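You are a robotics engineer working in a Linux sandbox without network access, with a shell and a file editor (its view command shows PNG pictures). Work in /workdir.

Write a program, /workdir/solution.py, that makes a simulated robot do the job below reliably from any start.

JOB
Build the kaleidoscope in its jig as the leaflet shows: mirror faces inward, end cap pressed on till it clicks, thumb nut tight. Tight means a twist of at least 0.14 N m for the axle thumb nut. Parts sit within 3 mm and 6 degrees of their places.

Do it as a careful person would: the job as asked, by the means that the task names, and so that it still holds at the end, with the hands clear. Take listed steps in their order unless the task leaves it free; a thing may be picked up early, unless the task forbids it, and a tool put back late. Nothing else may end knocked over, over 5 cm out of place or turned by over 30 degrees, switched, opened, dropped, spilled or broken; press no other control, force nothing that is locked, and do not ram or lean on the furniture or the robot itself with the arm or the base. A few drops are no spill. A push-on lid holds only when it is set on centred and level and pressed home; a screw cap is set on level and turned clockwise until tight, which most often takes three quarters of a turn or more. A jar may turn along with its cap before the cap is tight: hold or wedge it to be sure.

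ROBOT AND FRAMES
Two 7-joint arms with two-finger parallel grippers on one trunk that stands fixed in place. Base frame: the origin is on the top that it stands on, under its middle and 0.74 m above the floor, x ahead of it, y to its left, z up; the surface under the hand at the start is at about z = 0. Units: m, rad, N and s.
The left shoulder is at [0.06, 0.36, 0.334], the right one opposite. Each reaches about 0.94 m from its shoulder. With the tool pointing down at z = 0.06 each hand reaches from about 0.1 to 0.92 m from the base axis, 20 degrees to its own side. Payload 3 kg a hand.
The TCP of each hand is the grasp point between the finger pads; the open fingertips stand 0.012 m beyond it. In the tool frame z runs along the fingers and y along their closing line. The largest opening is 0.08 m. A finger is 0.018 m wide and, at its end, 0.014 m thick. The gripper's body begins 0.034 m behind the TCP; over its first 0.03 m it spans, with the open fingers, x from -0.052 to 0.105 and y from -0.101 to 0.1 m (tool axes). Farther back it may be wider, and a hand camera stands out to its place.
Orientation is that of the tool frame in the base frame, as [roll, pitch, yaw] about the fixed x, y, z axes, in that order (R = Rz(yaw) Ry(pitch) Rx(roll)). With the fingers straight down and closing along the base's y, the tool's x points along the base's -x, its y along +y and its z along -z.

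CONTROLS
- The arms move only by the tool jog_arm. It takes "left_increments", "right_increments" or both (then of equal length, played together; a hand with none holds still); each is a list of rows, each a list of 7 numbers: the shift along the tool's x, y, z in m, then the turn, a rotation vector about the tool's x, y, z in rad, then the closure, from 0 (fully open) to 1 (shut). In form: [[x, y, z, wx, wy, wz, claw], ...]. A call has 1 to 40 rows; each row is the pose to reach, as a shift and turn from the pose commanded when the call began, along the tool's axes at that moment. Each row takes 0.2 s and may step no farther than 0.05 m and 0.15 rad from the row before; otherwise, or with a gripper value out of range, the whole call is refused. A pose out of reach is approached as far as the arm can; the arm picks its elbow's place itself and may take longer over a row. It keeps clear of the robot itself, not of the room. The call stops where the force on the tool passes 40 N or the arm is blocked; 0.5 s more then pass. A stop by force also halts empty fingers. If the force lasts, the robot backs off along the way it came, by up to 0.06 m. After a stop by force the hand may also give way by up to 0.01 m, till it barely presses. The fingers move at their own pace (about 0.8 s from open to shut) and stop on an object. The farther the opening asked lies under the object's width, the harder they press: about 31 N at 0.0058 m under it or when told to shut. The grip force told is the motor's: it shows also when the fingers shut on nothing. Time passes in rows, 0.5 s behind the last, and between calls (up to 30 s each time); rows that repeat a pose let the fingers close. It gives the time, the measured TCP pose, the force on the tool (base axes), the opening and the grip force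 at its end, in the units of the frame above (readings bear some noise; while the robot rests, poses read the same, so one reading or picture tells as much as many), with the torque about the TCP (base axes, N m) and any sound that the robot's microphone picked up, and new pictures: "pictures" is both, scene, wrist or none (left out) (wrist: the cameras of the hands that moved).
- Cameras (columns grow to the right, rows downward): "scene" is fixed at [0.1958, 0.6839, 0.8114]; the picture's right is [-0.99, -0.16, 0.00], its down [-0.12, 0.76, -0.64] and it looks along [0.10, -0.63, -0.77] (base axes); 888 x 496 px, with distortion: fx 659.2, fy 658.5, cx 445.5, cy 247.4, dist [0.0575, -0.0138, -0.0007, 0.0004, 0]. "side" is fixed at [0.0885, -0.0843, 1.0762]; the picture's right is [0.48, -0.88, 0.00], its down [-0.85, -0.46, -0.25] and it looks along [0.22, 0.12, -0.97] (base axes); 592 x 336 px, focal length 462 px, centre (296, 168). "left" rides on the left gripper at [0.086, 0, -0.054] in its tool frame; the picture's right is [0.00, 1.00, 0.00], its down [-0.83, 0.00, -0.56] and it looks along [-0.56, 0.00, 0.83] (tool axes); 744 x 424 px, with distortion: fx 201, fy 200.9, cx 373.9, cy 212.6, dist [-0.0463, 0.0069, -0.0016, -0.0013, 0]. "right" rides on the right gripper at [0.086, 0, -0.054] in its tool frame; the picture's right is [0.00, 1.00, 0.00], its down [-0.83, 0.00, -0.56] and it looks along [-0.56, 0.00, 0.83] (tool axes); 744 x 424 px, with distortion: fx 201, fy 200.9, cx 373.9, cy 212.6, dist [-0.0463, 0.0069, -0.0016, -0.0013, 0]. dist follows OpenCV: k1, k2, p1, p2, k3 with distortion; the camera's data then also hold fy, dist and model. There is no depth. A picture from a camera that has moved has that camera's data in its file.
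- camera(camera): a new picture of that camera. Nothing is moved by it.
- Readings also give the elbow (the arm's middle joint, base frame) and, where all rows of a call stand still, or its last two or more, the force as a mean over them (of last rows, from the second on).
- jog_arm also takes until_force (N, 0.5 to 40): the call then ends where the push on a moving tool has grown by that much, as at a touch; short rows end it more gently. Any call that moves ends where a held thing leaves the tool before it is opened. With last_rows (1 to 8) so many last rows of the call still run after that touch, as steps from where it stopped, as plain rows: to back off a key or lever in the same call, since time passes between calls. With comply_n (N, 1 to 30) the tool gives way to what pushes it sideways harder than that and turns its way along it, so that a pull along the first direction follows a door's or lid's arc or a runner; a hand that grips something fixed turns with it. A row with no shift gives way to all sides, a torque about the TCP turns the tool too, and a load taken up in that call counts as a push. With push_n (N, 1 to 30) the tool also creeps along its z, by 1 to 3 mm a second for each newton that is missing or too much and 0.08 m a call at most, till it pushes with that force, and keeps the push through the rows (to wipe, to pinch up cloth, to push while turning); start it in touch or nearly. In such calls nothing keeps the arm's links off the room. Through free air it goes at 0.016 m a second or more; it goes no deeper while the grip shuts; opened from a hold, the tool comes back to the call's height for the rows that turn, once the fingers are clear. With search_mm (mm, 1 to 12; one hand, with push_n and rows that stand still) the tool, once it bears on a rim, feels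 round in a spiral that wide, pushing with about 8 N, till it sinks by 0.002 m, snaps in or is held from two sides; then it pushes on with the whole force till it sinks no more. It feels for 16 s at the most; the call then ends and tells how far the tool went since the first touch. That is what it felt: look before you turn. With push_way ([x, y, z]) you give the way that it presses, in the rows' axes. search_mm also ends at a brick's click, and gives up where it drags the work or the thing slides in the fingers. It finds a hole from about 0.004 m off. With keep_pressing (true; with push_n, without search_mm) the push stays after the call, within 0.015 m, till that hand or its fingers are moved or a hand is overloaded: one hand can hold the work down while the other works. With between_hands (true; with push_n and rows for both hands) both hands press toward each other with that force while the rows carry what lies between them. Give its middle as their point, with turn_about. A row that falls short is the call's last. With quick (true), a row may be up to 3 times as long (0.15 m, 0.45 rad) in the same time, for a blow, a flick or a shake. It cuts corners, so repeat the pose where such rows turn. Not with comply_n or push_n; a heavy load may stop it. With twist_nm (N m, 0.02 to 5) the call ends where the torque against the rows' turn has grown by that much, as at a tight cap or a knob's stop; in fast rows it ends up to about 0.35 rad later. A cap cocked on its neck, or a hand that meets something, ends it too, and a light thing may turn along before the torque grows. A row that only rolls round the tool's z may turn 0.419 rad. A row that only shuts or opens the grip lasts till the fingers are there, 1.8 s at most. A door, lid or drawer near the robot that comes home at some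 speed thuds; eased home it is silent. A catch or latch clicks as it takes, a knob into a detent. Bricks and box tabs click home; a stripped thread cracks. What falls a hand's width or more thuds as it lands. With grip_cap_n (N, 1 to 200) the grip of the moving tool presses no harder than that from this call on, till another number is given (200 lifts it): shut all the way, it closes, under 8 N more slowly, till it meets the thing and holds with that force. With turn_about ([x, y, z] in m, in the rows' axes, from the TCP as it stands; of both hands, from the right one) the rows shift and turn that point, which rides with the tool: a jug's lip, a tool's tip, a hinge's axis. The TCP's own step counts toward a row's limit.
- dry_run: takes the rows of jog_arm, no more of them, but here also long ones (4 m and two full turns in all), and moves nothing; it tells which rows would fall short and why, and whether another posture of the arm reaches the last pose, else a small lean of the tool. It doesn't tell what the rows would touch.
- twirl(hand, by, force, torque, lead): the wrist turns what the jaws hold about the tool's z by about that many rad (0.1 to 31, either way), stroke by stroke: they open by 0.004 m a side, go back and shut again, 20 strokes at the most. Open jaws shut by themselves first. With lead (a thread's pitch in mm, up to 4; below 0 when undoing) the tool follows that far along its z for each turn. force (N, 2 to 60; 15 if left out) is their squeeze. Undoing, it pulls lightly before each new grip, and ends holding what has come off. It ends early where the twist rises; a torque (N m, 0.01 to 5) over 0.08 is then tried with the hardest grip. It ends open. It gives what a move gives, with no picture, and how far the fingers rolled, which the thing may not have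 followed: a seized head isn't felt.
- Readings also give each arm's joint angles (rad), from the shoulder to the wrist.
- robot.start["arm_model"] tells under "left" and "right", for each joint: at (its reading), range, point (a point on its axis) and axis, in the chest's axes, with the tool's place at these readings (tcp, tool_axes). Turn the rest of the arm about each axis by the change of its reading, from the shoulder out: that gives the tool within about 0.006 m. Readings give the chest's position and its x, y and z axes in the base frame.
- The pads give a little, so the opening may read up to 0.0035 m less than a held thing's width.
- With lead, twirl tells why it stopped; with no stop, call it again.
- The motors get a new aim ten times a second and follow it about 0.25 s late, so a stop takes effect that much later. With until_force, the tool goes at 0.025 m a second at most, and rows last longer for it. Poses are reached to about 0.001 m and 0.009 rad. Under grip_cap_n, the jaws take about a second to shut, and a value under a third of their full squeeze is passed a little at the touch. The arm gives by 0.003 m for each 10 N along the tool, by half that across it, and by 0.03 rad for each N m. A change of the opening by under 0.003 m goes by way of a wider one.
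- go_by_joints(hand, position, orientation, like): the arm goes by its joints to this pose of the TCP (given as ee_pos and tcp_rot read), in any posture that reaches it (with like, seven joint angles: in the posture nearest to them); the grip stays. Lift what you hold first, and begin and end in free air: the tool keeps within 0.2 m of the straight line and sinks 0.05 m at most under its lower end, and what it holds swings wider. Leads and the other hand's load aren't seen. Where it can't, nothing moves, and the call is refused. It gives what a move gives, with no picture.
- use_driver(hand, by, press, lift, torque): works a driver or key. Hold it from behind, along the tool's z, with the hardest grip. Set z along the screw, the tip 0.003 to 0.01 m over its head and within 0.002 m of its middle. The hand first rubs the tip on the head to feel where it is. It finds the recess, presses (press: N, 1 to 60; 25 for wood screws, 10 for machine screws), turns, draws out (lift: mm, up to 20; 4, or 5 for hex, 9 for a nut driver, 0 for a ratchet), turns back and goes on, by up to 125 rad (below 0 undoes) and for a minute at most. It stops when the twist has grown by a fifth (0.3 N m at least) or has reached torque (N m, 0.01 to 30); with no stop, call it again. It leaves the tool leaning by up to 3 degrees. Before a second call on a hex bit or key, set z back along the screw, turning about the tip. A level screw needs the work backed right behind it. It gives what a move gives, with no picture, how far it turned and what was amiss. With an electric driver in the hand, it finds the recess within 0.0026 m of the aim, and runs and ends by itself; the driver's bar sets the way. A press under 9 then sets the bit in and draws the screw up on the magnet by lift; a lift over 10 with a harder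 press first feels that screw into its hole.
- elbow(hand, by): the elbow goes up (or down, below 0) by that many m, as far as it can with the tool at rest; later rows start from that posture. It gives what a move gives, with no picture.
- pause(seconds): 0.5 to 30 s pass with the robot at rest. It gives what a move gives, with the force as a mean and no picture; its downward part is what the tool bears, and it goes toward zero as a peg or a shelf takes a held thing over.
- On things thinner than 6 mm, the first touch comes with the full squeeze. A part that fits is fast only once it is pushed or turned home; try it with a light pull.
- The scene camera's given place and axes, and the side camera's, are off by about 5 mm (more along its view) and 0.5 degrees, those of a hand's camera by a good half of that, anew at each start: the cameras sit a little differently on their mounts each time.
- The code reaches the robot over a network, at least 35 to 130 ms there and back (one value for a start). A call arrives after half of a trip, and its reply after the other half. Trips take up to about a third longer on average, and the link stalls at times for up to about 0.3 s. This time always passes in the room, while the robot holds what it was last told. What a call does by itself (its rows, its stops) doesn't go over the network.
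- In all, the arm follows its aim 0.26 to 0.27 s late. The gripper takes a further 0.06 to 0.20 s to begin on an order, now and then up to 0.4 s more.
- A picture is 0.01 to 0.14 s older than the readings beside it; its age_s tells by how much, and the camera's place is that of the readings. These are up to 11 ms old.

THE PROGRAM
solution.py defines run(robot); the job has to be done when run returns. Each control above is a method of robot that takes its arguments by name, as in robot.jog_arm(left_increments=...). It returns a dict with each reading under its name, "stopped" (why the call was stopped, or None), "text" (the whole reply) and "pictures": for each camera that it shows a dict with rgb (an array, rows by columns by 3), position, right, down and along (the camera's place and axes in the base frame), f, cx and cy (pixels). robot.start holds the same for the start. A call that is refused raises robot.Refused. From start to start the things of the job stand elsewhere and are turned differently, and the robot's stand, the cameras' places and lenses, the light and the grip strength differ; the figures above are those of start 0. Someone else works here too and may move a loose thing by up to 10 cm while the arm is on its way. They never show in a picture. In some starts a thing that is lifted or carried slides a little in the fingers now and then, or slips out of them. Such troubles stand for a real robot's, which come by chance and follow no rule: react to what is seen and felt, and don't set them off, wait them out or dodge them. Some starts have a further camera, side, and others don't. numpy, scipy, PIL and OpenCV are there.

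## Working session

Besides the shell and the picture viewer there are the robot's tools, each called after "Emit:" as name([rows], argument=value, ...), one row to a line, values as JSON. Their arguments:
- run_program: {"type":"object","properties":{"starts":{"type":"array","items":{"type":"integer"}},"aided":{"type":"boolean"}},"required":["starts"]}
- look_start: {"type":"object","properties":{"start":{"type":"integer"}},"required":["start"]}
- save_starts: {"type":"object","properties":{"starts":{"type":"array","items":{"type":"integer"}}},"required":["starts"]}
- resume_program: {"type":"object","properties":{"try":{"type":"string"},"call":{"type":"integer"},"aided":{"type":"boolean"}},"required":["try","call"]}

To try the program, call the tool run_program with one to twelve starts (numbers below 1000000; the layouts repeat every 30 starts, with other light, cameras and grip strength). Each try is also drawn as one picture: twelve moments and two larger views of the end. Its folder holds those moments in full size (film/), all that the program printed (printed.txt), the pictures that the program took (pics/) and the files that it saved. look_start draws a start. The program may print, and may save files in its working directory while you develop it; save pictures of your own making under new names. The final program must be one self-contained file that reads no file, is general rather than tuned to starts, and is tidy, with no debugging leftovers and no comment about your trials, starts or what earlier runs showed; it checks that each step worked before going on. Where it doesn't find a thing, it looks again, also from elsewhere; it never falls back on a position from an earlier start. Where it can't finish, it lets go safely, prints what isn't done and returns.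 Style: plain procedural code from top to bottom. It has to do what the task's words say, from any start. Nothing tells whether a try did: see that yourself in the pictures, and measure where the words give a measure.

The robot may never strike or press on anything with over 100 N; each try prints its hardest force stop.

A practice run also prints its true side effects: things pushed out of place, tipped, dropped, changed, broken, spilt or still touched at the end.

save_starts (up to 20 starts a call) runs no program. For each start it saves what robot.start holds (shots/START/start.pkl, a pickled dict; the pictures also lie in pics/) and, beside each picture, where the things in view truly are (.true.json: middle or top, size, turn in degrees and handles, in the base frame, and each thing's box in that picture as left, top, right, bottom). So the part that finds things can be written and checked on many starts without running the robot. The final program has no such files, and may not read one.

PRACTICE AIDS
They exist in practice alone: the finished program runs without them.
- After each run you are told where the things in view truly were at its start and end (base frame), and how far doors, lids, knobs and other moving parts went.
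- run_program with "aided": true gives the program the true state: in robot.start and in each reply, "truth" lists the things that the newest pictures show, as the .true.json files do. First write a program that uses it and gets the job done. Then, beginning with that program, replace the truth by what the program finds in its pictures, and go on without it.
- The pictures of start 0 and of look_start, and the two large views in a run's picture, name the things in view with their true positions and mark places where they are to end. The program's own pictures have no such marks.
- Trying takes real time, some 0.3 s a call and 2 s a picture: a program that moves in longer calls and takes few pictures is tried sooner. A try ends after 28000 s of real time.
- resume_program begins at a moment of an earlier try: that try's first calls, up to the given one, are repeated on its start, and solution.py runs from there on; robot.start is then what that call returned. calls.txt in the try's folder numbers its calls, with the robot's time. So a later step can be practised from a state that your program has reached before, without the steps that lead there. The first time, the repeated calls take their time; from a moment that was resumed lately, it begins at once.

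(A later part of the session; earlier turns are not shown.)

```bash
cd /workdir && cat src/d_move.py src/e_see.py src/f_find.py
```

```text
# ---------------------------------------------------------------- moving

class Setback(Exception):
    """A step did not work out; it may be tried again."""


class NoWay(Setback):
    """The arm at work cannot do what was planned."""


def reading(name):
    return S.reply[f'{S.arm.hand}_{name}']


def note(reply, goal=None):
    """Takes the readings from a reply; goal is the pose that was asked for."""
    S.reply = reply
    S.tool = pose(reading('ee_pos'), Rotation.from_euler('xyz', reading('tcp_rot')).as_matrix())
    S.aim = S.tool if goal is None or reply['stopped'] else goal
    S.q, S.width = np.array(reading('joint angles')), reading('grip_width')
    if S.held:
        S.held.frame = S.tool @ S.grip
        if S.width < 0.006:
            S.held = S.held_name = None
            raise Setback('the part has slipped out of the fingers')
    return reply


def play(rows, goal, **options):
    return note(S.robot.jog_arm(**{f'{S.arm.hand}_increments': [[*row, S.closure] for row in rows]}, **options), goal)


def by_joints(goal, like):
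    reply = note(S.robot.go_by_joints(hand=S.arm.hand, position=goal[:3, 3].tolist(), like=like.tolist(),
                                      orientation=Rotation.from_matrix(goal[:3, :3]).as_euler('xyz').tolist()), goal)
    if reply['stopped']:
        raise Setback('the arm was stopped on its way: ' + reply['stopped'])


def jog(goal, step=0.03, force=8):
    """A straight move of the tool that ends early at a touch of that force. Tells whether it touched."""
    if trace(S.q[None], goal)[1][0] < min(0, arm_gap(S.q[None])[0] - 0.004):
        raise NoWay('the arm has no room for a straight move')
    move = inverse(S.aim) @ goal
    move = np.r_[move[:3, 3], rotvec(move[:3, :3])]
    count = int(min(38, max(np.linalg.norm(move[:3]) / step, np.linalg.norm(move[3:]) / 0.12) + 1))
    stopped = play([(move * min(k / count, 1)).tolist() for k in range(1, count + 2)], goal, until_force=force)['stopped']
    if stopped and 'as much as was asked' not in stopped:
        raise Setback('the hand was stopped: ' + stopped)
    if not stopped and np.linalg.norm((goal - S.tool)[:3, 3]) > 0.008:
        S.arm.refused.append(follow(S.q[None], goal, 6)[0][0])
        S.aim = S.tool
        raise NoWay('the arm fell short in a straight move')
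    return bool(stopped)


def settle(goal):
    """A short move through free air that ends more exactly than rows do."""
    try:
        by_joints(goal, follow(S.q[None], goal, 6)[0][0])
    except S.robot.Refused:
        jog(goal)


def stand(rows, **options):
    """Rows that ask for no motion, for the fingers or for pressing."""
    play([[0] * 6] * rows, None if options else S.aim, **options)


def set_opening(opening):
    S.closure = float(1 - min(opening, 0.08) / 0.08)
    stand(5)


def travel(postures_to_pass):
    """Takes the arm through postures, in shorter strides where long ones are refused. Tells whether it arrived.

    Rows may come nearer to the robot itself than a move by the joints, so they are the last resort.
    """
    for last in postures_to_pass:
        first, done, stride = S.q, 0.0, 1.2
        length = np.abs(last - first).max() + 1e-6
        while done < 0.999:
            share = done + (1 - done) / np.ceil((1 - done) * length / stride)
            q = first + share * (last - first)
            goal = chain(q[None])[0][0]
            try:
                by_joints(goal, q)
            except S.robot.Refused:
                if (share - done) * length > 0.2:
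                    stride = (share - done) * length / 2.9
                    continue
                S.arm.refused.append(q)
                if np.abs(last - q).max() > 0.45 and np.abs(first - q).max() > 0.45 or jog(goal, step=0.01):
                    return False
                S.arm.refused.pop()
            done = share
    return True


def go_to_best(workplaces, entries, costs, limit=np.inf):
    """Goes to the entry of the best workplace that the arm can serve at a cost under the limit. Returns its index."""
    costs = np.array(costs, float)
    for patience in (0, 0, 200, 200):
        for cost, index, q in options_for(workplaces, entries, costs, limit)[:5]:
            way = route(q, patience)
            if not way:
                costs[index] += 1
            elif travel(way):
                return index
            else:
                break
    raise NoWay('the arm cannot get there')


def rise(least=0.04):
    """Lifts the hand straight up until it, and what it holds, is well clear of everything."""
    lifts = np.arange(least, 0.15, 0.01)
    gaps = hand_gap(np.array([shifted(S.aim, lift * UP) for lift in lifts]), max(S.width, 0.01))
    if jog(shifted(S.aim, lifts[np.argmax(gaps > 0.005)] * UP), step=0.01, force=12):
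        raise Setback('the hand caught on something as it rose')


def park():
    for _ in range(3):
        way = route(PARKED, 200)
        if way and travel(way):
            return
        rise()
    raise Setback('the arm cannot be parked')


def use_hand(hand):
    """Changes over to that hand, if the other one is at work."""
    if hand != S.arm.hand:
        park()
        switch_arm(hand)
        note(S.reply)
        S.closure = float(np.clip(1 - S.width / 0.08, 0, 1))


# ---------------------------------------------------------------- seeing: models are fitted to the edges in pictures

STEP = 0.25
CAMERA = np.array([0.086, 0.0, -0.054])


def view_of(picture):
    axes = np.array([picture['right'], picture['down'], picture['along']]).T
    return SimpleNamespace(image=picture['rgb'].astype(np.float32), camera=pose(apply(S.tool, CAMERA), spin(rotvec(axes))),
                           focus=np.array([picture['f'], picture.get('fy', picture['f'])]),
                           centre=np.array([picture['cx'], picture['cy']]), dist=picture.get('dist', np.zeros(5)),
                           tool=S.tool, opening=S.width)


def shoot():
    note(S.robot.pause(seconds=0.5), S.aim)
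    return view_of(S.robot.camera(camera=S.arm.hand)['pictures'][S.arm.hand])


def eye_of(view):
    return (view.camera @ S.arm.mount)[:3, 3]


def project(view, points):
    local = apply(inverse(view.camera @ S.arm.mount), points)
    x, y = np.clip(local[:, :2] / np.maximum(local[:, 2:], 1e-3), -2.5, 2.5).T
    k1, k2, p1, p2, k3 = view.dist
    r = x * x + y * y
    radial = 1 + r * (k1 + r * (k2 + r * k3))
    return view.centre + view.focus * np.c_[x * radial + 2 * p1 * x * y + p2 * (r + 2 * x * x),
                                            y * radial + 2 * p2 * x * y + p1 * (r + 2 * y * y)]


def sample(image, pixels):
    pixels = pixels.astype(np.float32)
    return cv2.remap(image, pixels[..., 0], pixels[..., 1], cv2.INTER_CUBIC, borderMode=cv2.BORDER_REPLICATE)


def in_sight(view, points, own=None):
    """Which points lie in the picture with nothing known in front of them. own is the thing that they belong to."""
    eye, pixels = eye_of(view), project(view, points)
    seen = ((pixels > 4) & (pixels < np.array(view.image.shape[1::-1]) - 5)).all(1)
    blockers = [(view.tool, np.c_[np.r_[np.eye(3), -np.eye(3)], np.r_[high, -low]], 0.0005) for low, high in hand_blocks(view.opening)[:6]]
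    for item in {id(item): item for item in (S.board, S.held, own, *S.things.values()) if item}.values():
        blockers += [(item.frame, part.planes, -0.0003 if item is own or item is S.board else 0.0015) for part in item.solids]
    for frame, planes, growth in blockers:
        planes = np.c_[planes[:, :3], -planes[:, 3] - growth] @ inverse(frame)
        here, there = points[seen] @ planes[:, :3].T + planes[:, 3], planes[:, :3] @ eye + planes[:, 3]
        share = here / (here - there + 1e-12)
        enters, leaves = np.where(here > there, share, 0).max(1, initial=0), np.where(here > there, 1, share).min(1, initial=1)
        seen[seen] = enters >= leaves
    return seen


def rim_of(part, spacing):
    """Points round a solid's outline and its direction there."""
    if part.round:
        middle = part.outline.mean(0)
        radius = np.linalg.norm(part.outline[0] - middle)
        spokes = ring(1, max(12, int(2 * np.pi * (radius + 0.001) / spacing)))
        return middle + radius * spokes, spokes[:, ::-1] * (-1, 1)
    points, ways = [], []
    for corner, side in zip(part.outline, np.roll(part.outline, -1, 0) - part.outline):
        shares = np.linspace(0, 1, int(np.linalg.norm(side) / spacing) + 1)[1:-1]
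        points.append(corner + np.outer(shares, side))
        ways.append(np.tile(unit(side), (len(shares), 1)))
    return np.concatenate(points), np.concatenate(ways)


def silhouette(part, eye):
    """Points on a solid's outline as the eye sees it, and the outline's direction there, anticlockwise."""
    sight = eye - (*part.outline.mean(0), part.high)
    spacing = np.linalg.norm(sight) / 100
    rim, way = rim_of(part, spacing)
    facing = ((eye[:2] - rim) * way[:, ::-1] * (1, -1)).sum(1) > 0
    points, ways = [], []
    for z, lid_faces, sign in ((part.high, eye[2] > part.high, 1), (part.low, eye[2] < part.low, -1)):
        points.append(np.c_[rim, np.full(len(rim), z)][facing != lid_faces])
        ways.append(np.c_[way, np.zeros(len(rim))][facing != lid_faces] * (sign if lid_faces else -sign))
    facing = part.planes[:-2, :3] @ eye > part.planes[:-2, 3]
    heights = np.linspace(part.low, part.high, int((part.high - part.low) / spacing * np.linalg.norm(unit(sight)[:2])) + 1)[1:-1]
    for corner in np.flatnonzero(facing != np.roll(facing, 1)):
        points.append(np.c_[np.tile(part.outline[corner], (len(heights), 1)), heights])
        ways.append(np.tile(-UP if facing[corner] else UP, (len(heights), 1)))
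    return np.concatenate(points), np.concatenate(ways)


def edges_of(item, view):
    """The edge points that a thing shows in a view and their directions, both in the thing's frame, and their tints."""
    parts = [part for part in item.solids if part.tint]
    points, ways = zip(*[silhouette(part, apply(inverse(item.frame), eye_of(view))) for part in parts])
    tints = np.repeat([part.tint for part in parts], [len(some) for some in points], axis=0)
    points, ways = np.concatenate(points), np.concatenate(ways)
    seen = in_sight(view, apply(item.frame, points), item)
    return points[seen], ways[seen], tints[seen]


def pad_edges(view):
    """The same for the faces that the black finger pads turn to the camera, in the tool frame."""
    side = view.opening / 2 / MM
    outlines = [silhouette(solid(oblong(-8.75, 8.75, y, y + 9.6), -4, 9.1), CAMERA) for y in (side, -side - 9.6)]
    points, ways = map(np.concatenate, zip(*outlines))
    keep = (points[:, 0] > 0.0087) & (np.abs(points[:, 1]) > (side + 3) * MM)
    return points[keep], ways[keep], np.tile(DARK, (keep.sum(), 1))


def contrasts(view, pixels, normals, tints, reach):
    """How sharply the tint falls across each edge, in steps from -reach to reach pixels outward.

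    Brass may glare instead, and a mirror may show any colour.
    """
    offsets = np.arange(-reach / STEP - 2, reach / STEP + 3) * STEP
    lines = pixels[:, None] + offsets[:, None] * normals[:, None]
    colours = sum(sample(view.image, lines + shift * normals[:, None, ::-1] * (1, -1)) for shift in (-1, 0, 1)) / 3
    glaring = (tints == BRASS).all(1)[:, None] & (np.roll(colours[..., 0], 3, 1)[:, :-4] > 240)
    colours = colours * S.arm.balance
    falls = colours[:, :-4] - colours[:, 4:]
    light = colours[:, len(offsets) // 2 - 8:len(offsets) // 2 + 9].mean((1, 2))
    tinted = (falls * tints[:, None]).sum(2)
    # The camera sharpens its pictures, which draws a faint reversed edge on each side of a strong one.
    tinted -= 0.12 * np.maximum(maximum_filter1d(-tinted, 25), 0)
    change = np.abs(falls).mean(2)
    change = (tints == GREY).all(1)[:, None] * (change - 0.2 * maximum_filter1d(change, 25))
    return np.maximum.reduce([tinted, glaring * np.maximum(falls.mean(2), 0), change]) / (light[:, None] + 25)


def best_change(peaks, slopes, amounts, change, search):
    """The change of the unknowns that brings most edge points onto peaks of contrast, and how well each then lies."""
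    reach = (peaks.shape[1] - 1) / 2 * STEP
    random = np.random.default_rng(0)
    for scale in (1, 0.4, 0.15) if search else ():
        table = gaussian_filter1d(maximum_filter1d(peaks, 3 + 2 * int(reach * scale / 4)), 1.5)
        tries = change + search * scale * np.r_[[0 * change], random.normal(size=(700, len(change)))]
        columns = np.clip((slopes @ tries.T + reach) / STEP + 0.5, 0, peaks.shape[1] - 1).astype(int)
        change = tries[np.argmax(np.take_along_axis(table, columns, 1).sum(0) - ((amounts + tries) ** 2).sum(1))]
    for width in (1.0, 0.8, 0.6, 0.6, 0.6):
        misses = np.arange(peaks.shape[1]) * STEP - reach - (slopes @ change)[:, None]
        pulls = peaks * np.exp(-0.5 * (misses / width) ** 2)
        pull = pulls.sum(1)
        weights, misses = 4 * pull / (pull + 0.3), (pulls * misses).sum(1) / (pull + 1e-9)
        change = change + np.linalg.solve((slopes.T * weights) @ slopes + np.eye(len(change)), slopes.T @ (weights * misses) - amounts - change)
    S.dbg = 0, 0, 0, misses, pull
    return change, np.minimum(pull / 0.5, 1)


def fit(views, items, spreads, mount_spread=(0, 0, 0, 0, 0, 0)):
    """Moves things, and the camera on its mount, until their edges lie on those in the pictures.

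    A spread tells how unsure a frame is, in mm and degrees: along and about its own axes if the hand carries it, else the base's.
    Returns the share of the edge points that found an edge, and their number.
    """
    pivots = [item.frame if item is S.held else pose(middle_of(item)) for item in items] + [S.arm.mount]
    rests = inverse(pivots) @ np.array([item.frame for item in items] + [S.arm.mount])
    spread = (np.array([*spreads, mount_spread]) * np.repeat([MM, np.pi / 180], 3)).ravel()
    basis = np.diag(spread)[spread > 0]

    def place(amounts):
        *frames, S.arm.mount = pivots @ np.array([pose(change[:3], spin(change[3:])) for change in (amounts @ basis).reshape(-1, 6)]) @ rests
        for item, frame in zip(items, frames):
            item.frame = frame

    def pixels_at(amounts, ahead=0.0):
        place(amounts)
        return [project(view, apply(item.frame, points + ahead * ways)) for view, item, points, ways, _ in edges]

    amounts, swell = np.zeros(len(basis)), 0.0
    for search in (1.0, 0.25, 0.0):
        edges = [(view, item, *edges_of(item, view)) for view in views for item in items]
        if any(mount_spread):
            edges += [(view, SimpleNamespace(frame=view.tool), *pad_edges(view)) for view in views]
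        edges = [edge for edge in edges if len(edge[2])]
        if not edges:
            return 0.0, 0
        pixels = pixels_at(amounts)
        normals = [unit(ahead - here)[:, ::-1] * (-1, 1) for ahead, here in zip(pixels_at(amounts, 1e-4), pixels)]
        slopes = np.array([((np.concatenate(pixels_at(amounts + step)) - np.concatenate(pixels)) * np.concatenate(normals)).sum(1)
                           for step in 0.01 * np.eye(len(basis))]).T / 0.01
        reach = int(min(3 + 2.5 * search * np.median(np.linalg.norm(slopes, axis=1)), 30))
        contrast = np.concatenate([contrasts(edge[0], here, normal, edge[4], reach) for edge, here, normal in zip(edges, pixels, normals)])
        peaks = np.where(contrast >= maximum_filter1d(contrast, 5), contrast ** 2 / (contrast ** 2 + 0.06 ** 2), 0)
        # Blur makes a whole outline look a little larger or smaller, which is one more unknown.
        change, found = best_change(peaks, np.c_[slopes, np.full(len(slopes), 0.15)], np.r_[amounts, 0], np.r_[0 * amounts, swell], search)
        amounts, swell = amounts + change[:-1], change[-1]
        place(amounts)
    return found.mean(), len(found)


# ---------------------------------------------------------------- finding things

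CELL = 0.0025


def from_above(view, xs, ys, lift):
    """A grid of points a little over the table or the board, and the colour that the view shows at each."""
    points = np.stack(np.broadcast_arrays(xs[:, None], ys, 0.0), -1)
    points[..., 2] = floor_at(points, 0) + lift
    pixels = project(view, points.reshape(-1, 3)).reshape(len(xs), len(ys), 2)
    return points, sample(view.image, pixels) * S.arm.balance


def find_board(view):
    """Lays the board's outline over the wood that a view shows. Tells whether it fits."""
    xs, ys = np.arange(0.05, 0.65, 0.005), np.arange(-0.7, 0.7, 0.005)
    points, colours = from_above(view, xs, ys, 0)
    red, green, blue = np.moveaxis(colours, -1, 0) + 1
    wooden = (red > 0.97 * green) & (red < 1.4 * green) & (red > 1.15 * blue)
    votes = in_sight(view, points.reshape(-1, 3)).reshape(wooden.shape) * np.where(wooden, 1.0, -1.0)
    size = (2 * BOARD_HALF / 0.005).astype(int)
    inner, outer = [cv2.boxFilter(votes, -1, (int(size[1] + more), int(size[0] + more)), normalize=False, borderType=cv2.BORDER_CONSTANT)
                    for more in (0, 16)]
    row, column = np.unravel_index(np.argmax(2 * inner - outer), votes.shape)
    S.board.frame = pose((xs[row], ys[column], 0))
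    fit([view], [S.board], [(10, 10, 0, 0, 0, 1)])
    mount = S.arm.mount
    share, count = fit([view], [S.board], [(2, 2, 0, 0, 0, 0.3)], (2, 2, 2, 0.2, 0.2, 0.2))
    S.arm.mount = mount
    return share > 0.6 and count > 150


def colours_at(view, points, own=None):
    """The balanced colours at those of the points that are in sight."""
    return (sample(view.image, project(view, points)[None])[0] * S.arm.balance)[in_sight(view, points, own)]


def balance_colours(views):
    points = apply(S.board.frame, [(x, y, BOARD_TOP + 0.001) for x in np.arange(-0.14, 0.15, 0.02) for y in np.arange(-0.34, 0.35, 0.02)])
    wood = np.median(np.concatenate([colours_at(view, points) for view in views]), axis=0)
    S.arm.balance = S.arm.balance * WOOD / wood * wood.mean()


def round_scores(part, colours):
    """How well a part's colour and size fit at each cell of a map, and how far it stands out there."""
    vivid = np.ptp(colours, axis=-1) * (-0.5 if part.tint is DARK else 0.7)
    tint = ((colours @ part.tint + vivid) / (colours.mean(-1) + 25)).astype(np.float32)
    inside, nearby = [cv2.GaussianBlur(tint, (0, 0), share * part.radius / CELL) for share in (0.45, 0.3)]
    steps = np.round(ring(1.5 * part.radius + 0.005, 12) / CELL).astype(int)
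    contrast = inside - np.sort([np.roll(nearby, step, (0, 1)) for step in steps], axis=0)[-4]
    return contrast + inside, contrast, np.zeros(contrast.shape)


def strip_scores(colours):
    """The same for a lying mirror, which is bluer than the wood on both its sides, with its best heading at each cell."""
    tint = np.clip(colours @ GREY / (colours.mean(-1) + 25), 0, 0.3).astype(np.float32)
    cells = np.stack(np.mgrid[-32:33, -32:33], -1) * CELL
    headings, contrasts = np.arange(0, 180, 10), []
    for heading in headings:
        along, across = np.moveaxis(cells @ rot('z', heading)[:2, :2], -1, 0)
        zones = [(np.abs(along) < 0.061) & (np.abs(across - middle) < half) for middle, half in ((0, 0.015), (0.025, 0.006), (-0.025, 0.006))]
        zones.append((np.abs(np.abs(along) - 0.071) < 0.006) & (np.abs(across) < 0.015))
        inside, left, right, ends = [cv2.filter2D(tint, -1, zone / zone.sum()) for zone in zones]
        contrasts.append(inside - 0.7 * np.maximum(left, right) - 0.3 * ends)
    return np.max(contrasts, 0), np.max(contrasts, 0), headings[np.argmax(contrasts, 0)]


def blobs(name, view):
    """Places in a view that have about a thing's colour and size, each as a score and a pose."""
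    middle = S.board.frame[:3, 3]
    points, colours = from_above(view, middle[0] + np.arange(-0.32, 0.42, CELL), middle[1] + np.arange(-0.6, 0.6, CELL), 0.007)
    score, contrast, heading = round_scores(PARTS[name], colours) if name in PARTS else strip_scores(colours)
    peaks = (contrast > 0.08) & (contrast >= cv2.dilate(contrast, np.ones((7, 7))))
    points, score, heading = points[peaks], score[peaks], heading[peaks]
    eye = eye_of(view)
    ways = unit(points - eye)
    off_robot = (np.linalg.norm(np.cross(ways[:, None], S.body[:, :3] - eye), axis=-1) > 0.75 * S.body[:, 3]).all(1)
    keep = off_robot & (room_gap(points) > 0) & (ways[:, 2] < -0.4) & in_sight(view, points)
    return [(score[i], pose(points[i], rot('z', heading[i]))) for i in np.flatnonzero(keep)]


def resting_poses(name, place, tilt):
    """The ways that a part may lie round a place with that tilt."""
    beyond = (np.abs((inverse(S.board.frame) @ place)[:2, 3]) - BOARD_HALF).max()
    overhang = tilt == PROPPED and beyond > -PARTS[name].radius
    floors = [floor for floor, possible in ((BOARD_TOP, beyond < 0.008), (0, beyond > PARTS[name].radius - 0.012 or overhang)) if possible]
    upright = tilt % 180 == 0
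    headings = [0] if upright else range(0, 180 if name == 'spacer' else 360, 60 if tilt == PROPPED else 45)
    twists = (0, 40, 80) if name == 'cap' and (upright or tilt == PROPPED) else [0]
    doubt = (1, 1, 0.7, 2, 2, 3 * (name == 'cap')) if tilt == PROPPED else (1, 1, 0, 0, 0, 3 * (name == 'cap' or not upright))
    turns = [rot('z', heading) @ rot('y', tilt) @ rot('z', twist) for heading, twist in product(headings, twists)]
    return [thing(name, laid(thing(name, pose(turn=turn)), (*place[:2, 3], floor)), doubt) for turn, floor in product(turns, floors)]


def fallen_mirrors(place, propped):
    """The ways that a mirror may lie along a place's x axis, flat or propped up."""
    ground = np.r_[place[:2, 3], floor_at(place[:3, 3], 0)]
    props = [(0, 0.024), (0, 0.008), (10, 0), (-10, 0), (20, 0), (-20, 0)] if propped else [(0, 0)]
    return [thing('fallen mirror', laid(thing('mirror', pose(turn=place[:3, :3] @ rot('y', slope - 90))), ground + height * UP),
                  (1.3, 1.3, 1.2 * propped, 1.2 * propped, 1.2 * propped, 1)) for slope, height in props]


def shows_back(mirror, views):
    """Whether the side of a mirror that the views show is its dark green back."""
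    colours = [colours_at(view, apply(mirror.frame, MIRROR_FACE * (np.sign(apply(inverse(mirror.frame), eye_of(view))[0]), 1, 1)), mirror)
               for view in views]
    red, green, blue = np.concatenate(colours).T
    return np.sum((green > 1.07 * red) & (green > 0.95 * blue)) > 0.6 * len(red)


def match(item, views, size):
    """Fits a lying thing that may be so many mm off. Gives how well it fits, from 0 to 1; the usual way of lying counts for more."""
    share, count = fit(views, [item], [size * item.doubt])
    unusual = item.doubt[2] > 0 if item.kind == 'fallen mirror' else tilt_of(item.frame) > 2
    return share * count / (count + 2) - 0.05 * unusual


def overlaps(item):
    """Whether a part would stand right in another one."""
    return item.kind in PARTS and any(np.linalg.norm(middle_of(item) - middle_of(other)) < 0.8 * max(radius_of(name), radius_of(item.kind))
                                      for name, other in S.things.items() if name in PARTS)


def best_pose(name, places, views, size):
    """How well a thing fits at the best of the places, and the thing as it lies there. The likeliest place comes first."""
    tilts, ranks = PARTS[name].tilts if name in PARTS else (0, PROPPED), range(len(places))
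    best = (0, None)
    for rank, tilt in [*product(ranks[:1], tilts), *product(ranks[1:], tilts[:1]), *product(ranks[1:3], tilts[1:])]:
        if best[0] < (0.8 if rank and tilt else 0.88):
            items = resting_poses(name, places[rank], tilt) if name in PARTS else fallen_mirrors(places[rank], tilt > 0)
            handicap = 0.04 * (rank > 0)
            best = max([best] + [(match(item, views, size) - handicap - 0.25 * overlaps(item), item) for item in items], key=lambda found: found[0])
    return best


def turn_to_marker(wheel, views, nearly=False):
    """Turns a wheel's frame so that its one yellow or blue pane lies at 120 degrees; if it nearly does, by the spokes alone."""
    spots = np.concatenate([np.c_[ring(radius, 120), np.full(120, 0.004)] for radius in (0.02, 0.025, 0.03)])
    turns = np.exp(1j * np.arctan2(spots[:, 1], spots[:, 0]))
    marker = spokes = 0
    for view in views:
        points = apply(wheel.frame, spots)
        red, green, blue = (sample(view.image, project(view, points)[None])[0] * S.arm.balance).T + 5
        weight = in_sight(view, points, wheel) / np.linalg.norm(eye_of(view) - wheel.frame[:3, 3]) ** 2
        odd = (green - blue > 0.65 * (red - blue)) & (blue < 0.6 * red) if wheel.kind == 'red wheel' else blue > 1.35 * np.maximum(red, green)
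        pale = np.minimum.reduce([red, green, blue]) / np.maximum.reduce([red, green, blue])
        marker, spokes = marker + (weight * odd) @ turns, spokes - (weight * (pale - pale.mean())) @ turns ** 6
    angle = np.radians(120) if nearly else np.angle(marker)
    angle += np.angle(spokes * np.exp(-6j * angle)) / 6
    wheel.frame = wheel.frame @ pose(turn=rot('z', np.degrees(angle) - 120))


def orient(item, views):
    """Settles what an outline does not tell: how a wheel is turned, and which side of a fallen mirror is up."""
    if 'wheel' in item.kind:
        turn_to_marker(item, views)
    elif item.kind == 'fallen mirror' and shows_back(item, views) != (item.frame[2, 0] > 0):
        item.frame = item.frame @ pose(turn=rot('z', 180))


def find(name, views):
    """Looks for a loose thing all over the views. Tells whether it was found."""
    S.things.pop(name, None)
    places = []
    for _, place in sorted([blob for view in views for blob in blobs(name, view)], key=lambda blob: -blob[0]):
        apart = all(np.linalg.norm((place - other)[:3, 3]) > min(radius_of(name), 0.04) for other in places)
        if len(places) < 8 and apart and not overlaps(thing(name if name in PARTS else 'mirror', place)):
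            places.append(place)
    quality, item = best_pose(name, places, views, 4)
    S.dbg2 = quality, len(places)
    if quality < 0.68:
        return False
    S.things[name] = item
    orient(item, views)
    return True
```

```bash
cd /workdir && cat src/g_look.py src/h_hand.py
```

```text
# ---------------------------------------------------------------- looking round

# Places for the right camera in the board's frame, each with the hand's yaws to choose from and its lean. The left one mirrors them.
LOOKOUTS = (((0, -0.22, 0.34), (60, 90, 30, 0), 34), ((0.003, 0.003, 0.31), (90, 60, 120), 34),
            ((0.06, -0.16, 0.36), (180, 160, 140), 20), ((0.02, 0.15, 0.37), (200, 180, 160), 30), ((0.086, 0, 0.32), (180, 160), 0),
            ((-0.12, -0.1, 0.3), (30, 0, 60), 34), ((0.1, -0.3, 0.3), (0, 30, 60), 34), ((-0.08, 0.2, 0.33), (60, 30, 90), 34),
            ((0.13, 0.1, 0.33), (120, 90, 60), 34), ((-0.08, -0.32, 0.28), (0, -30, 30), 45))


def look_from(eye, yaws, lean):
    """A list with the view from a place, empty if the arm cannot get there."""
    turns = [rot('z', S.arm.sense * yaw) @ rot('y', lean) @ DOWN for yaw in yaws]
    tools = np.array([pose(eye - turn @ CAMERA, turn) for turn in turns])
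    try:
        go_to_best(tools, tools, np.where(hand_gap(tools, S.width) > 0.012, 0.3 * np.arange(len(tools)), np.inf), 2.0)
    except NoWay:
        return []
    return [shoot()]


def look_from_lookout(eye, yaws, lean):
    return look_from(apply(S.board.frame, np.multiply(eye, (1, S.arm.sense, 1))), yaws, lean)


def in_holder(name):
    place = np.multiply(HOLDERS[MIRRORS.index(name)], MM)
    return thing('mirror', S.board.frame @ pose((*place, 0.1382)), (1, 1, 0.1, 0.3, 0.5, 0.7))


def stands_in_holder(name):
    return name in MIRRORS and tilt_of(S.things[name].frame) < 30


def lay_out_board():
    """Puts the jig, the barrel and the mirrors where the board holds them."""
    S.things.update({name: in_holder(name) for name in MIRRORS}, jig=thing('jig', S.board.frame), barrel=thing('barrel', S.board.frame))


def tour(slack):
    """Sets the camera's colours and mount right by the board and the barrel, which may be off by slack. Returns the views."""
    views = [view for lookout in LOOKOUTS[:5] for view in look_from_lookout(*lookout)]
    if len(views) < 3:
        raise Setback('the camera cannot be brought round the board')
    balance_colours(views)
    if slack:
        fit(views, [S.board], [(8, 8, 0, 0, 0, 0.5)])
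    fit(views, [S.board], [np.multiply(slack, (1.5, 1.5, 0, 0, 0, 0.2))], (2.5, 2.5, 4, 0.3, 0.3, 0.3))
    if slack:
        lay_out_board()
    fixtures = [S.board, S.things['jig'], S.things['barrel']]
    if fit(views, fixtures, [np.multiply(slack, (1, 1, 0, 0, 0, 0.2))] * 3, (1, 1, 1, 0.1, 0.1, 0.1))[0] < 0.7:
        raise Setback('the board and the barrel do not look as they should')
    S.arm.calibrated = True
    return views


def survey(_):
    """Finds the board and the parts with the right hand's camera."""
    use_hand('right')
    for eye in ((0.35, -0.05, 0.47), (0.33, -0.17, 0.52), (0.33, 0.08, 0.52)):
        views = look_from(np.array(eye), (0, 30), 34)
        if views and find_board(views[0]):
            break
    else:
        raise Setback('the board is not to be seen')
    lay_out_board()
    views += tour(1)
    for name in PARTS:
        find(name, views)


def take_over(hand):
    """Goes on with that hand, whose camera is first set right if it has not been used yet."""
    use_hand(hand)
    if not S.arm.calibrated:
        review(tour(0))


def locate(name, lookouts=LOOKOUTS):
    """Looks for a loose part from one place after another. Tells whether it was found."""
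    views = []
    for lookout in lookouts:
        views = views[-2:] + look_from_lookout(*lookout)
        review(views, name)
        if name in S.things:
            return True
    return False


def review(views, wanted=None):
    """Checks the loose parts against fresh views, and looks in them for those that are not where they were.

    Only the wanted part is given up for lost where it is neither seen in its place nor found elsewhere.
    """
    for name in [wanted] * (wanted in MIRRORS) + list(PARTS):
        if name in S.seated or name == S.held_name:
            continue
        item = S.things.get(name)
        if item:
            frame = item.frame
            share, count = fit(views, [item], [1.5 * item.doubt])
            item.frame = frame
            if share > 0.55 or count < 12:
                continue
        if not find(name, views) and item and name != wanted:
            S.things[name] = item


def shoot_aside(place):
    """A list with a view of a place from one side, after which the hand comes back. It is empty if there is no room for that."""
    here = S.aim
    for turn in (40, -40, 20, -20):
        way = np.array([pose(place, rot('z', share * turn)) @ pose(-place) @ here for share in (0.3, 0.6, 1)])
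        q, gap, room = trace(S.q[None], way[-1])
        if hand_gap(way, S.width).min() > 0.008 and gap[0] > 0.012 and room[0] > 0.07:
            try:
                by_joints(way[-1], q[0])
            except S.robot.Refused:
                continue
            view = shoot()
            settle(here)
            return [view]
    return []


def look_closely(name, first):
    """Makes sure of a lying thing's place from just above it. At first it is seen from two sides, which tells how it lies."""
    views, item = [shoot()], S.things[name]
    before = middle_of(item)
    quality = match(item, views, 2)
    if stands_in_holder(name):
        if quality < 0.5 or not shows_back(item, views):
            del S.things[name]
            raise Setback('no dark mirror back is to be seen in the holder')
        return
    if first:
        views += shoot_aside(before)
        quality = match(item, views, 1)
        del S.things[name]
        other_quality, other = best_pose(name, [pose(middle_of(item), rot('z', heading_of(item.frame)))], views, 2)
        S.things[name] = other if other_quality > max(quality + 0.04, 0.6) else item
        orient(S.things[name], views)
    if first or quality < 0.55:
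        review(views, name)
    if S.things.get(name) is not item or quality < 0.55 or np.linalg.norm(middle_of(item) - before) > 0.006:
        raise Setback(f'the {name} does not lie as it did')


def look_at_load():
    """Measures how the held thing sits in the fingers: about as before, or else slid. Tells whether it was seen."""
    view, item = shoot(), S.held
    before, tool_axes, found = item.frame, np.abs(S.grip[:3, :3]), []
    angular = np.array([1, 1, S.held_name in ('cap', *MIRRORS)])
    near = np.r_[1, 1, 0.4 * angular[2], (0.4, 1.5, 0.7) @ tool_axes * angular * angular[2]]
    far = np.r_[(3, 1, 3) @ tool_axes, (2, 5, 4) @ tool_axes * angular]
    for spread, handicap in ((near, 0), (0.6 * far, 0.04), (1.4 * far, 0.05)):
        item.frame = before
        found.append((fit([view], [item], [spread])[0] - handicap, item.frame))
        if found[-1][0] > 0.96:
            break
    share, item.frame = max(found, key=lambda found: found[0])
    if share < 0.5:
        item.frame = before
        return False
    if 'wheel' in item.kind:
        turn_to_marker(item, [view], nearly=True)
    S.grip = inverse(S.tool) @ item.frame
    return True


# ---------------------------------------------------------------- picking up and putting down

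WALLS = dict(zip(MIRRORS, (0, -120, -240)))
# The heights of the parts' feet in their seats; the nut's is where its thread begins to bite.
SEAT_HEIGHTS = {'cap': 0.122, 'red wheel': 0.151, 'spacer': 0.165, 'green wheel': 0.175, 'nut': 0.1945}
NUT_HOME = 0.1895
# The middle of the right hand's yaws that the wrist reaches comfortably over the barrel.
EASY_YAW = 65
# A grip of this cost or more only serves to set a part down somewhere better.
DETOUR = 2.0
LEANS = (0, 10, 20, 30, 38, 45, 55, -10, -20, -25)


def seats_of(name):
    """The frames that a thing may have in its seat, in the barrel's frame."""
    if name in MIRRORS:
        return pose(turn=rot('z', WALLS[name])) @ pose((0.0113, 0, 0.137)) @ np.array([np.eye(4), OTHER_END])
    place = SEAT_HEIGHTS[name] * UP + (name != 'cap') * AXLE
    return np.array([pose(place, rot('z', yaw)) for yaw in range(0, 360, {'cap': 120, 'spacer': 20, 'nut': 20}.get(name, 360))])


def seat_costs(name, grips):
    """How awkward each grip is at each of the thing's seats; infinite where it will not do. One that is already had gets some slack."""
    costs, slack = [], S.held_name == name
    for seat in seats_of(name):
        tools = S.things['barrel'].frame @ seat @ grips
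        yaws = (S.arm.sense * np.degrees(np.arctan2(-tools[:, 0, 1], tools[:, 1, 1])) + 115) % 360 - 115
        lean = 180 - tilt_of(tools) - 3 * slack
        if name in MIRRORS:
            costs.append(np.where((lean < 60) & (tools[:, 2, 3] > 0.105), np.maximum(lean - 45, 0) / 10, np.inf))
            continue
        good = (np.abs(yaws - EASY_YAW) < 140 + 10 * slack) & (lean < (28 if name == 'cap' else 9))
        if name == 'cap':
            good[good] = hand_gap(tools[good], 0.036, (name, *MIRRORS), load=False) > (0 if slack else 0.003)
        costs.append(np.where(good, np.maximum(lean, 0) / 60 + np.abs(yaws - EASY_YAW) / 500, np.inf))
    return np.array(costs)


def grip(height, yaw, lean):
    """The tool's pose round an upright part, with the fingertips' lowest corner at that height."""
    sine = np.sin(np.radians(lean))
    return pose(turn=rot('z', yaw)) @ pose((-0.007 * sine, 0, height + 0.009 * abs(sine)), rot('y', lean) @ DOWN) @ pose((0, 0, -0.012))


def part_grips(item):
    """Grips in a lying part's frame, and the width that each spans."""
    part, tilt = PARTS[item.kind], tilt_of(item.frame)
    if tilt < 30 or (item.kind == 'cap' and tilt < 150):
        leans = LEANS if tilt < 30 else (50, 60, 75, 90, -70, -90)
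        grips = np.array([grip(part.grip_at, yaw, lean) for lean, yaw in product(leans, range(0, 360, 10))])
        return grips, np.full(len(grips), part.width)
    # A toppled part is taken wherever it is widest, and an upturned cap between a corner and the side across from it.
    middle, skin = middle_of(item), apply(item.frame, skin_of(item))
    height = max(middle[2] - 0.0055, skin[:, 2].min() + 0.0015)
    heading, yaws = (yaw_of(item.frame), range(30, 360, 60)) if item.kind == 'cap' else (heading_of(item.frame), range(0, 360, 10))
    works = pose((*middle[:2], height), rot('z', heading)) @ [grip(0, yaw, lean) for lean, yaw in product(LEANS, yaws)]
    across = (skin - middle) @ works[:, :3, 1].T
    return inverse(item.frame) @ shifted(works, works[:, :3, 1] * (across.min(0) + across.max(0))[:, None] / 2), np.ptp(across, axis=0)


def mirror_grips(item):
    """Grips across a lying mirror's width, in its frame: aslant at an end, so that it can be hung straight down, or else nearer its middle."""
    side, grips = np.sign(item.frame[2, 0]), []
    for end, inset, lean in product((np.eye(4), OTHER_END), (0.015, 0.025, 0.04, 0.06), (45, 38, 25, 10, 0, -15)):
        underside = end @ pose((-0.001 * side, 0, -inset), rot('z', 90 + 90 * side) @ rot('y', -90))
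        place = (item.frame @ underside)[:3, 3]
        grips.append(underside @ grip(max(floor_at(place, 0.01) + 0.001 - place[2], -0.004), 0, lean))
    return np.array(grips), np.full(len(grips), 0.032)


def clearance(name, works, widths, openings):
    """How far the hand stays from all else as it comes down open to each pose, and as it closes there."""
    gaps, sizes = np.full(len(works), np.inf), np.ceil(np.array([openings] * 4 + [widths]) / 0.002) * 0.002
    for lift, size in zip((0, 0.02, 0.04, 0.06, 0), sizes):
        for opening in np.unique(size):
            left = (gaps > 0.003) & (size == opening)
            gaps[left] = np.minimum(gaps[left], hand_gap(shifted(works[left], lift * UP), opening, (name,)))
    return gaps


def unrest(name, turns):
    """By how many degrees a thing that is turned so differs from how it should lie: upright, or a mirror flat."""
    if name in MIRRORS:
        return np.degrees(np.arccos(np.minimum(np.abs(turns[..., 2, 0]), 1)))
    return np.minimum(tilt_of(turns), 180 - tilt_of(turns) if name == 'spacer' else 180)


def grips_for(name):
    """The tool's possible poses in a thing's frame, their costs and the openings for them."""
    item = S.things[name]
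    if stands_in_holder(name):
        leans = (30, 25) if WALLS[name] == 0 else (-20, -15)
        return np.array([pose((0, 0, 0.001), rot('z', 180) @ rot('y', lean) @ DOWN) for lean in leans]), np.array([0, 0.5]), [0.044] * 2
    grips, widths = mirror_grips(item) if name in MIRRORS else part_grips(item)
    openings = np.minimum(widths + 0.012, 0.08)
    gaps = clearance(name, item.frame @ grips, widths, openings)
    if radius_of(name) < 0.02 and (gaps > 0.003).sum() < 6:
        # In a tight spot the hand comes down wide open and off centre, and one finger sweeps the part out as they close.
        grips = np.concatenate([grips @ pose((0, offset, 0)) for offset in (0, 0.021, -0.021)])
        widths, openings = np.tile(widths, 3), np.r_[openings, openings + 0.042, openings + 0.042]
        gaps = clearance(name, item.frame @ grips, widths, openings)
    rest = np.min([unrest(name, rot('y', lean) @ DOWN @ inverse(grips)[:, :3, :3]) for lean in range(-30, 46, 5)], axis=0)
    detour = DETOUR + (180 - tilt_of(item.frame @ grips)) / 30 + rest / 10
    costs = np.minimum(seat_costs(name, grips).min(0), detour) + 20 * (openings - widths - 0.012) + 100 * np.maximum(0.0075 - gaps, 0)
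    return grips, np.where(gaps > 0.003, costs, np.inf), openings


def effort(name):
    """What it costs the arm at work to take a lying thing and bring it to its seat."""
    grips, costs, _ = grips_for(name)
    works = S.things[name].frame @ grips
    options = options_for(works, shifted(works, 0.06 * UP), costs, np.inf)
    if not options:
        return np.inf
    cost, index, _ = options[0]
    works = S.things['barrel'].frame @ seats_of(name) @ grips[index]
    there = options_for(works, shifted(works, 0.12 * UP), seat_costs(name, grips[index:index + 1])[:, 0], 3.0)
    return cost + (there[0][0] if there else DETOUR)


def best_hand(name):
    """The hand that deals with a lying thing most easily, and what that costs."""
    hand, q = S.arm.hand, S.q
    costs = {hand: effort(name) + S.failures[name, hand]}
    if costs[hand] > 1.5:
        other = OTHER[hand]
        switch_arm(other)
        S.q = PARKED
        costs[other] = effort(name) + S.failures[name, other] + 0.5
        switch_arm(hand)
        S.q = q
    return min(costs.items(), key=lambda pair: pair[1])


def pick(name):
    """Takes a thing up with the best hand and the best grip that it allows."""
    if name not in S.things and not locate(name):
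        if name in MIRRORS:
            S.things[name] = in_holder(name)
        raise Setback(f'the {name} is not to be found')
    take_over(best_hand(name)[0])
    item, thin = S.things[name], name in MIRRORS and not stands_in_holder(name)
    grips, costs, openings = grips_for(name)
    set_opening(openings[np.argmin(costs)])
    planned, works = item.frame, item.frame @ grips
    index = go_to_best(works, shifted(works, 0.06 * UP), costs)
    if abs(openings[index] - S.width) > 0.002:
        set_opening(openings[index])
    for first, height in ((True, 0.028), (False, 0.003 * thin)):
        look_closely(name, first)
        if np.linalg.norm(rotvec(planned[:3, :3].T @ item.frame[:3, :3])) > 0.2:
            raise Setback(f'the {name} is turned otherwise than it seemed')
        if jog(shifted(item.frame @ grips[index], height * UP), step=0.005, force=4):
            raise Setback(f'the fingers touched something on the way to the {name}')
    if thin:
        jog(shifted(S.aim, -0.006 * UP), step=0.001, force=2)
    set_opening(0)
    if not 0.008 < S.width < openings[index] - 0.006:
        set_opening(openings[index])
        raise Setback(f'the fingers did not close on the {name}')
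    take_hold(name)
    if jog(shifted(S.aim, 0.06 * UP), step=0.005, force=10):
        raise Setback(f'the {name} caught on something')
    if thin:
        look_at_load()


def take_hold(name):
    """Notes that the fingers have a thing midway between them. The frame of one with two like ends is turned to suit the hand."""
    S.held, S.held_name = S.things.pop(name), name
    S.grip = inverse(S.tool) @ S.held.frame
    across = apply(S.grip, S.held.solids[1].skin if name == 'cap' and S.width < 0.035 else skin_of(S.held))[:, 1]
    S.grip[1, 3] -= (across.min() + across.max()) / 2
    if (name in MIRRORS or name == 'spacer') and S.grip[2, 2] > 0:
        S.grip = S.grip @ pose(2 * apply(inverse(S.held.frame), middle_of(S.held)), rot('x', 180))
    S.held.frame = S.tool @ S.grip


def lower(height, force=3, step=0.003):
    """Lowers the held thing till its frame is at that height or it touches. Tells whether it touched."""
    return jog(shifted(S.aim, (height - (S.aim @ S.grip)[2, 3]) * UP), step, force)


def feel_down(width):
    """Feels round, pressing straight down, until the held part sinks."""
    stand(3, push_n=4, search_mm=width, push_way=(-S.tool[2, :3]).tolist())


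def let_go(frame, opening):
    """Opens the fingers; the thing is then taken to have that frame."""
    S.held.frame = frame
    S.things[S.held_name], S.held, S.held_name = S.held, None, None
    set_opening(opening)


def free_spots(name):
    """The best few places on the board to set a part down at."""
    spots = apply(S.board.frame, [(x, y, BOARD_TOP) for x in np.arange(-0.1, 0.11, 0.02) for y in np.arange(-0.3, 0.31, 0.02)])
    others = np.concatenate([apply(item.frame, skin_of(item)) for item in S.things.values()])
    room = np.linalg.norm(spots[:, None, :2] - others[:, :2], axis=-1).min(1) - radius_of(name)
    from_axle, from_base = [np.linalg.norm((spots - place)[:, :2], axis=1) for place in (apply(S.things['barrel'].frame, AXLE), S.arm.point[0])]
    cost = 30 * np.maximum(0.055 - room, 0) + 20 * np.maximum(0.17 - from_axle, 0) + 10 * np.maximum(np.abs(from_base - 0.5) - 0.15, 0)
    cost += np.linalg.norm(apply(inverse(S.board.frame), spots)[:, :2] - (0.04, -0.19), axis=1)
    best = []
    for index in np.argsort(cost):
        if len(best) < 3 and room[index] > 0.012 and all(np.linalg.norm(spots[index] - other) > 0.05 for other in best):
            best.append(spots[index])
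    return best


def put_down():
    """Sets the held thing down in the open, as nearly as the grip allows in the way that it should lie, and looks how it does."""
    item, name = S.held, S.held_name
    look_at_load()
    leans = np.arange(-45, 52)
    turns = rot('y', leans[:, None]) @ DOWN @ S.grip[:3, :3]
    angles = unrest(name, turns)
    frames, costs = [], []
    for (rank, spot), choice, yaw in product(enumerate(free_spots(name)), range(angles.argmin() % 5, len(leans), 5), range(0, 360, 30)):
        frames.append(laid(thing(item.kind, pose(turn=rot('z', yaw) @ turns[choice])), spot))
        costs.append(np.sqrt(angles[choice]) / 1.5 + rank / 2 + np.abs((yaw_of(frames[-1]) - yaw_of(item.frame) + 180) % 360 - 180) / 900)
    works, opening = np.array(frames) @ inverse(S.grip), min(S.width + 0.014, 0.08)
    costs = np.where(hand_gap(shifted(works, 0.002 * UP), opening, load=False) > 0.003, costs, np.inf)
    index = go_to_best(works, shifted(works, 0.05 * UP), costs)
    review([shoot()])
    if hand_gap(shifted(works[index:index + 1], 0.006 * UP), opening)[0] < 0.002:
        raise Setback('something lies where the part was to go')
    lower(frames[index][2, 3] - 0.006, force=2, step=0.003)
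    let_go(item.frame, opening)
    rise(0.05)
    find(name, [shoot()])


def grip_suits(name):
    return S.held_name == name and np.isfinite(seat_costs(name, inverse(S.grip)[None])).any()


def fetch(name):
    """Ends holding a thing by a grip that suits its seat; one that lies badly is first set down somewhere better."""
    for _ in range(4):
        if not S.held:
            pick(name)
        if grip_suits(name):
            return
        put_down()
    raise Setback(f'no good grip on the {name} was found')
```

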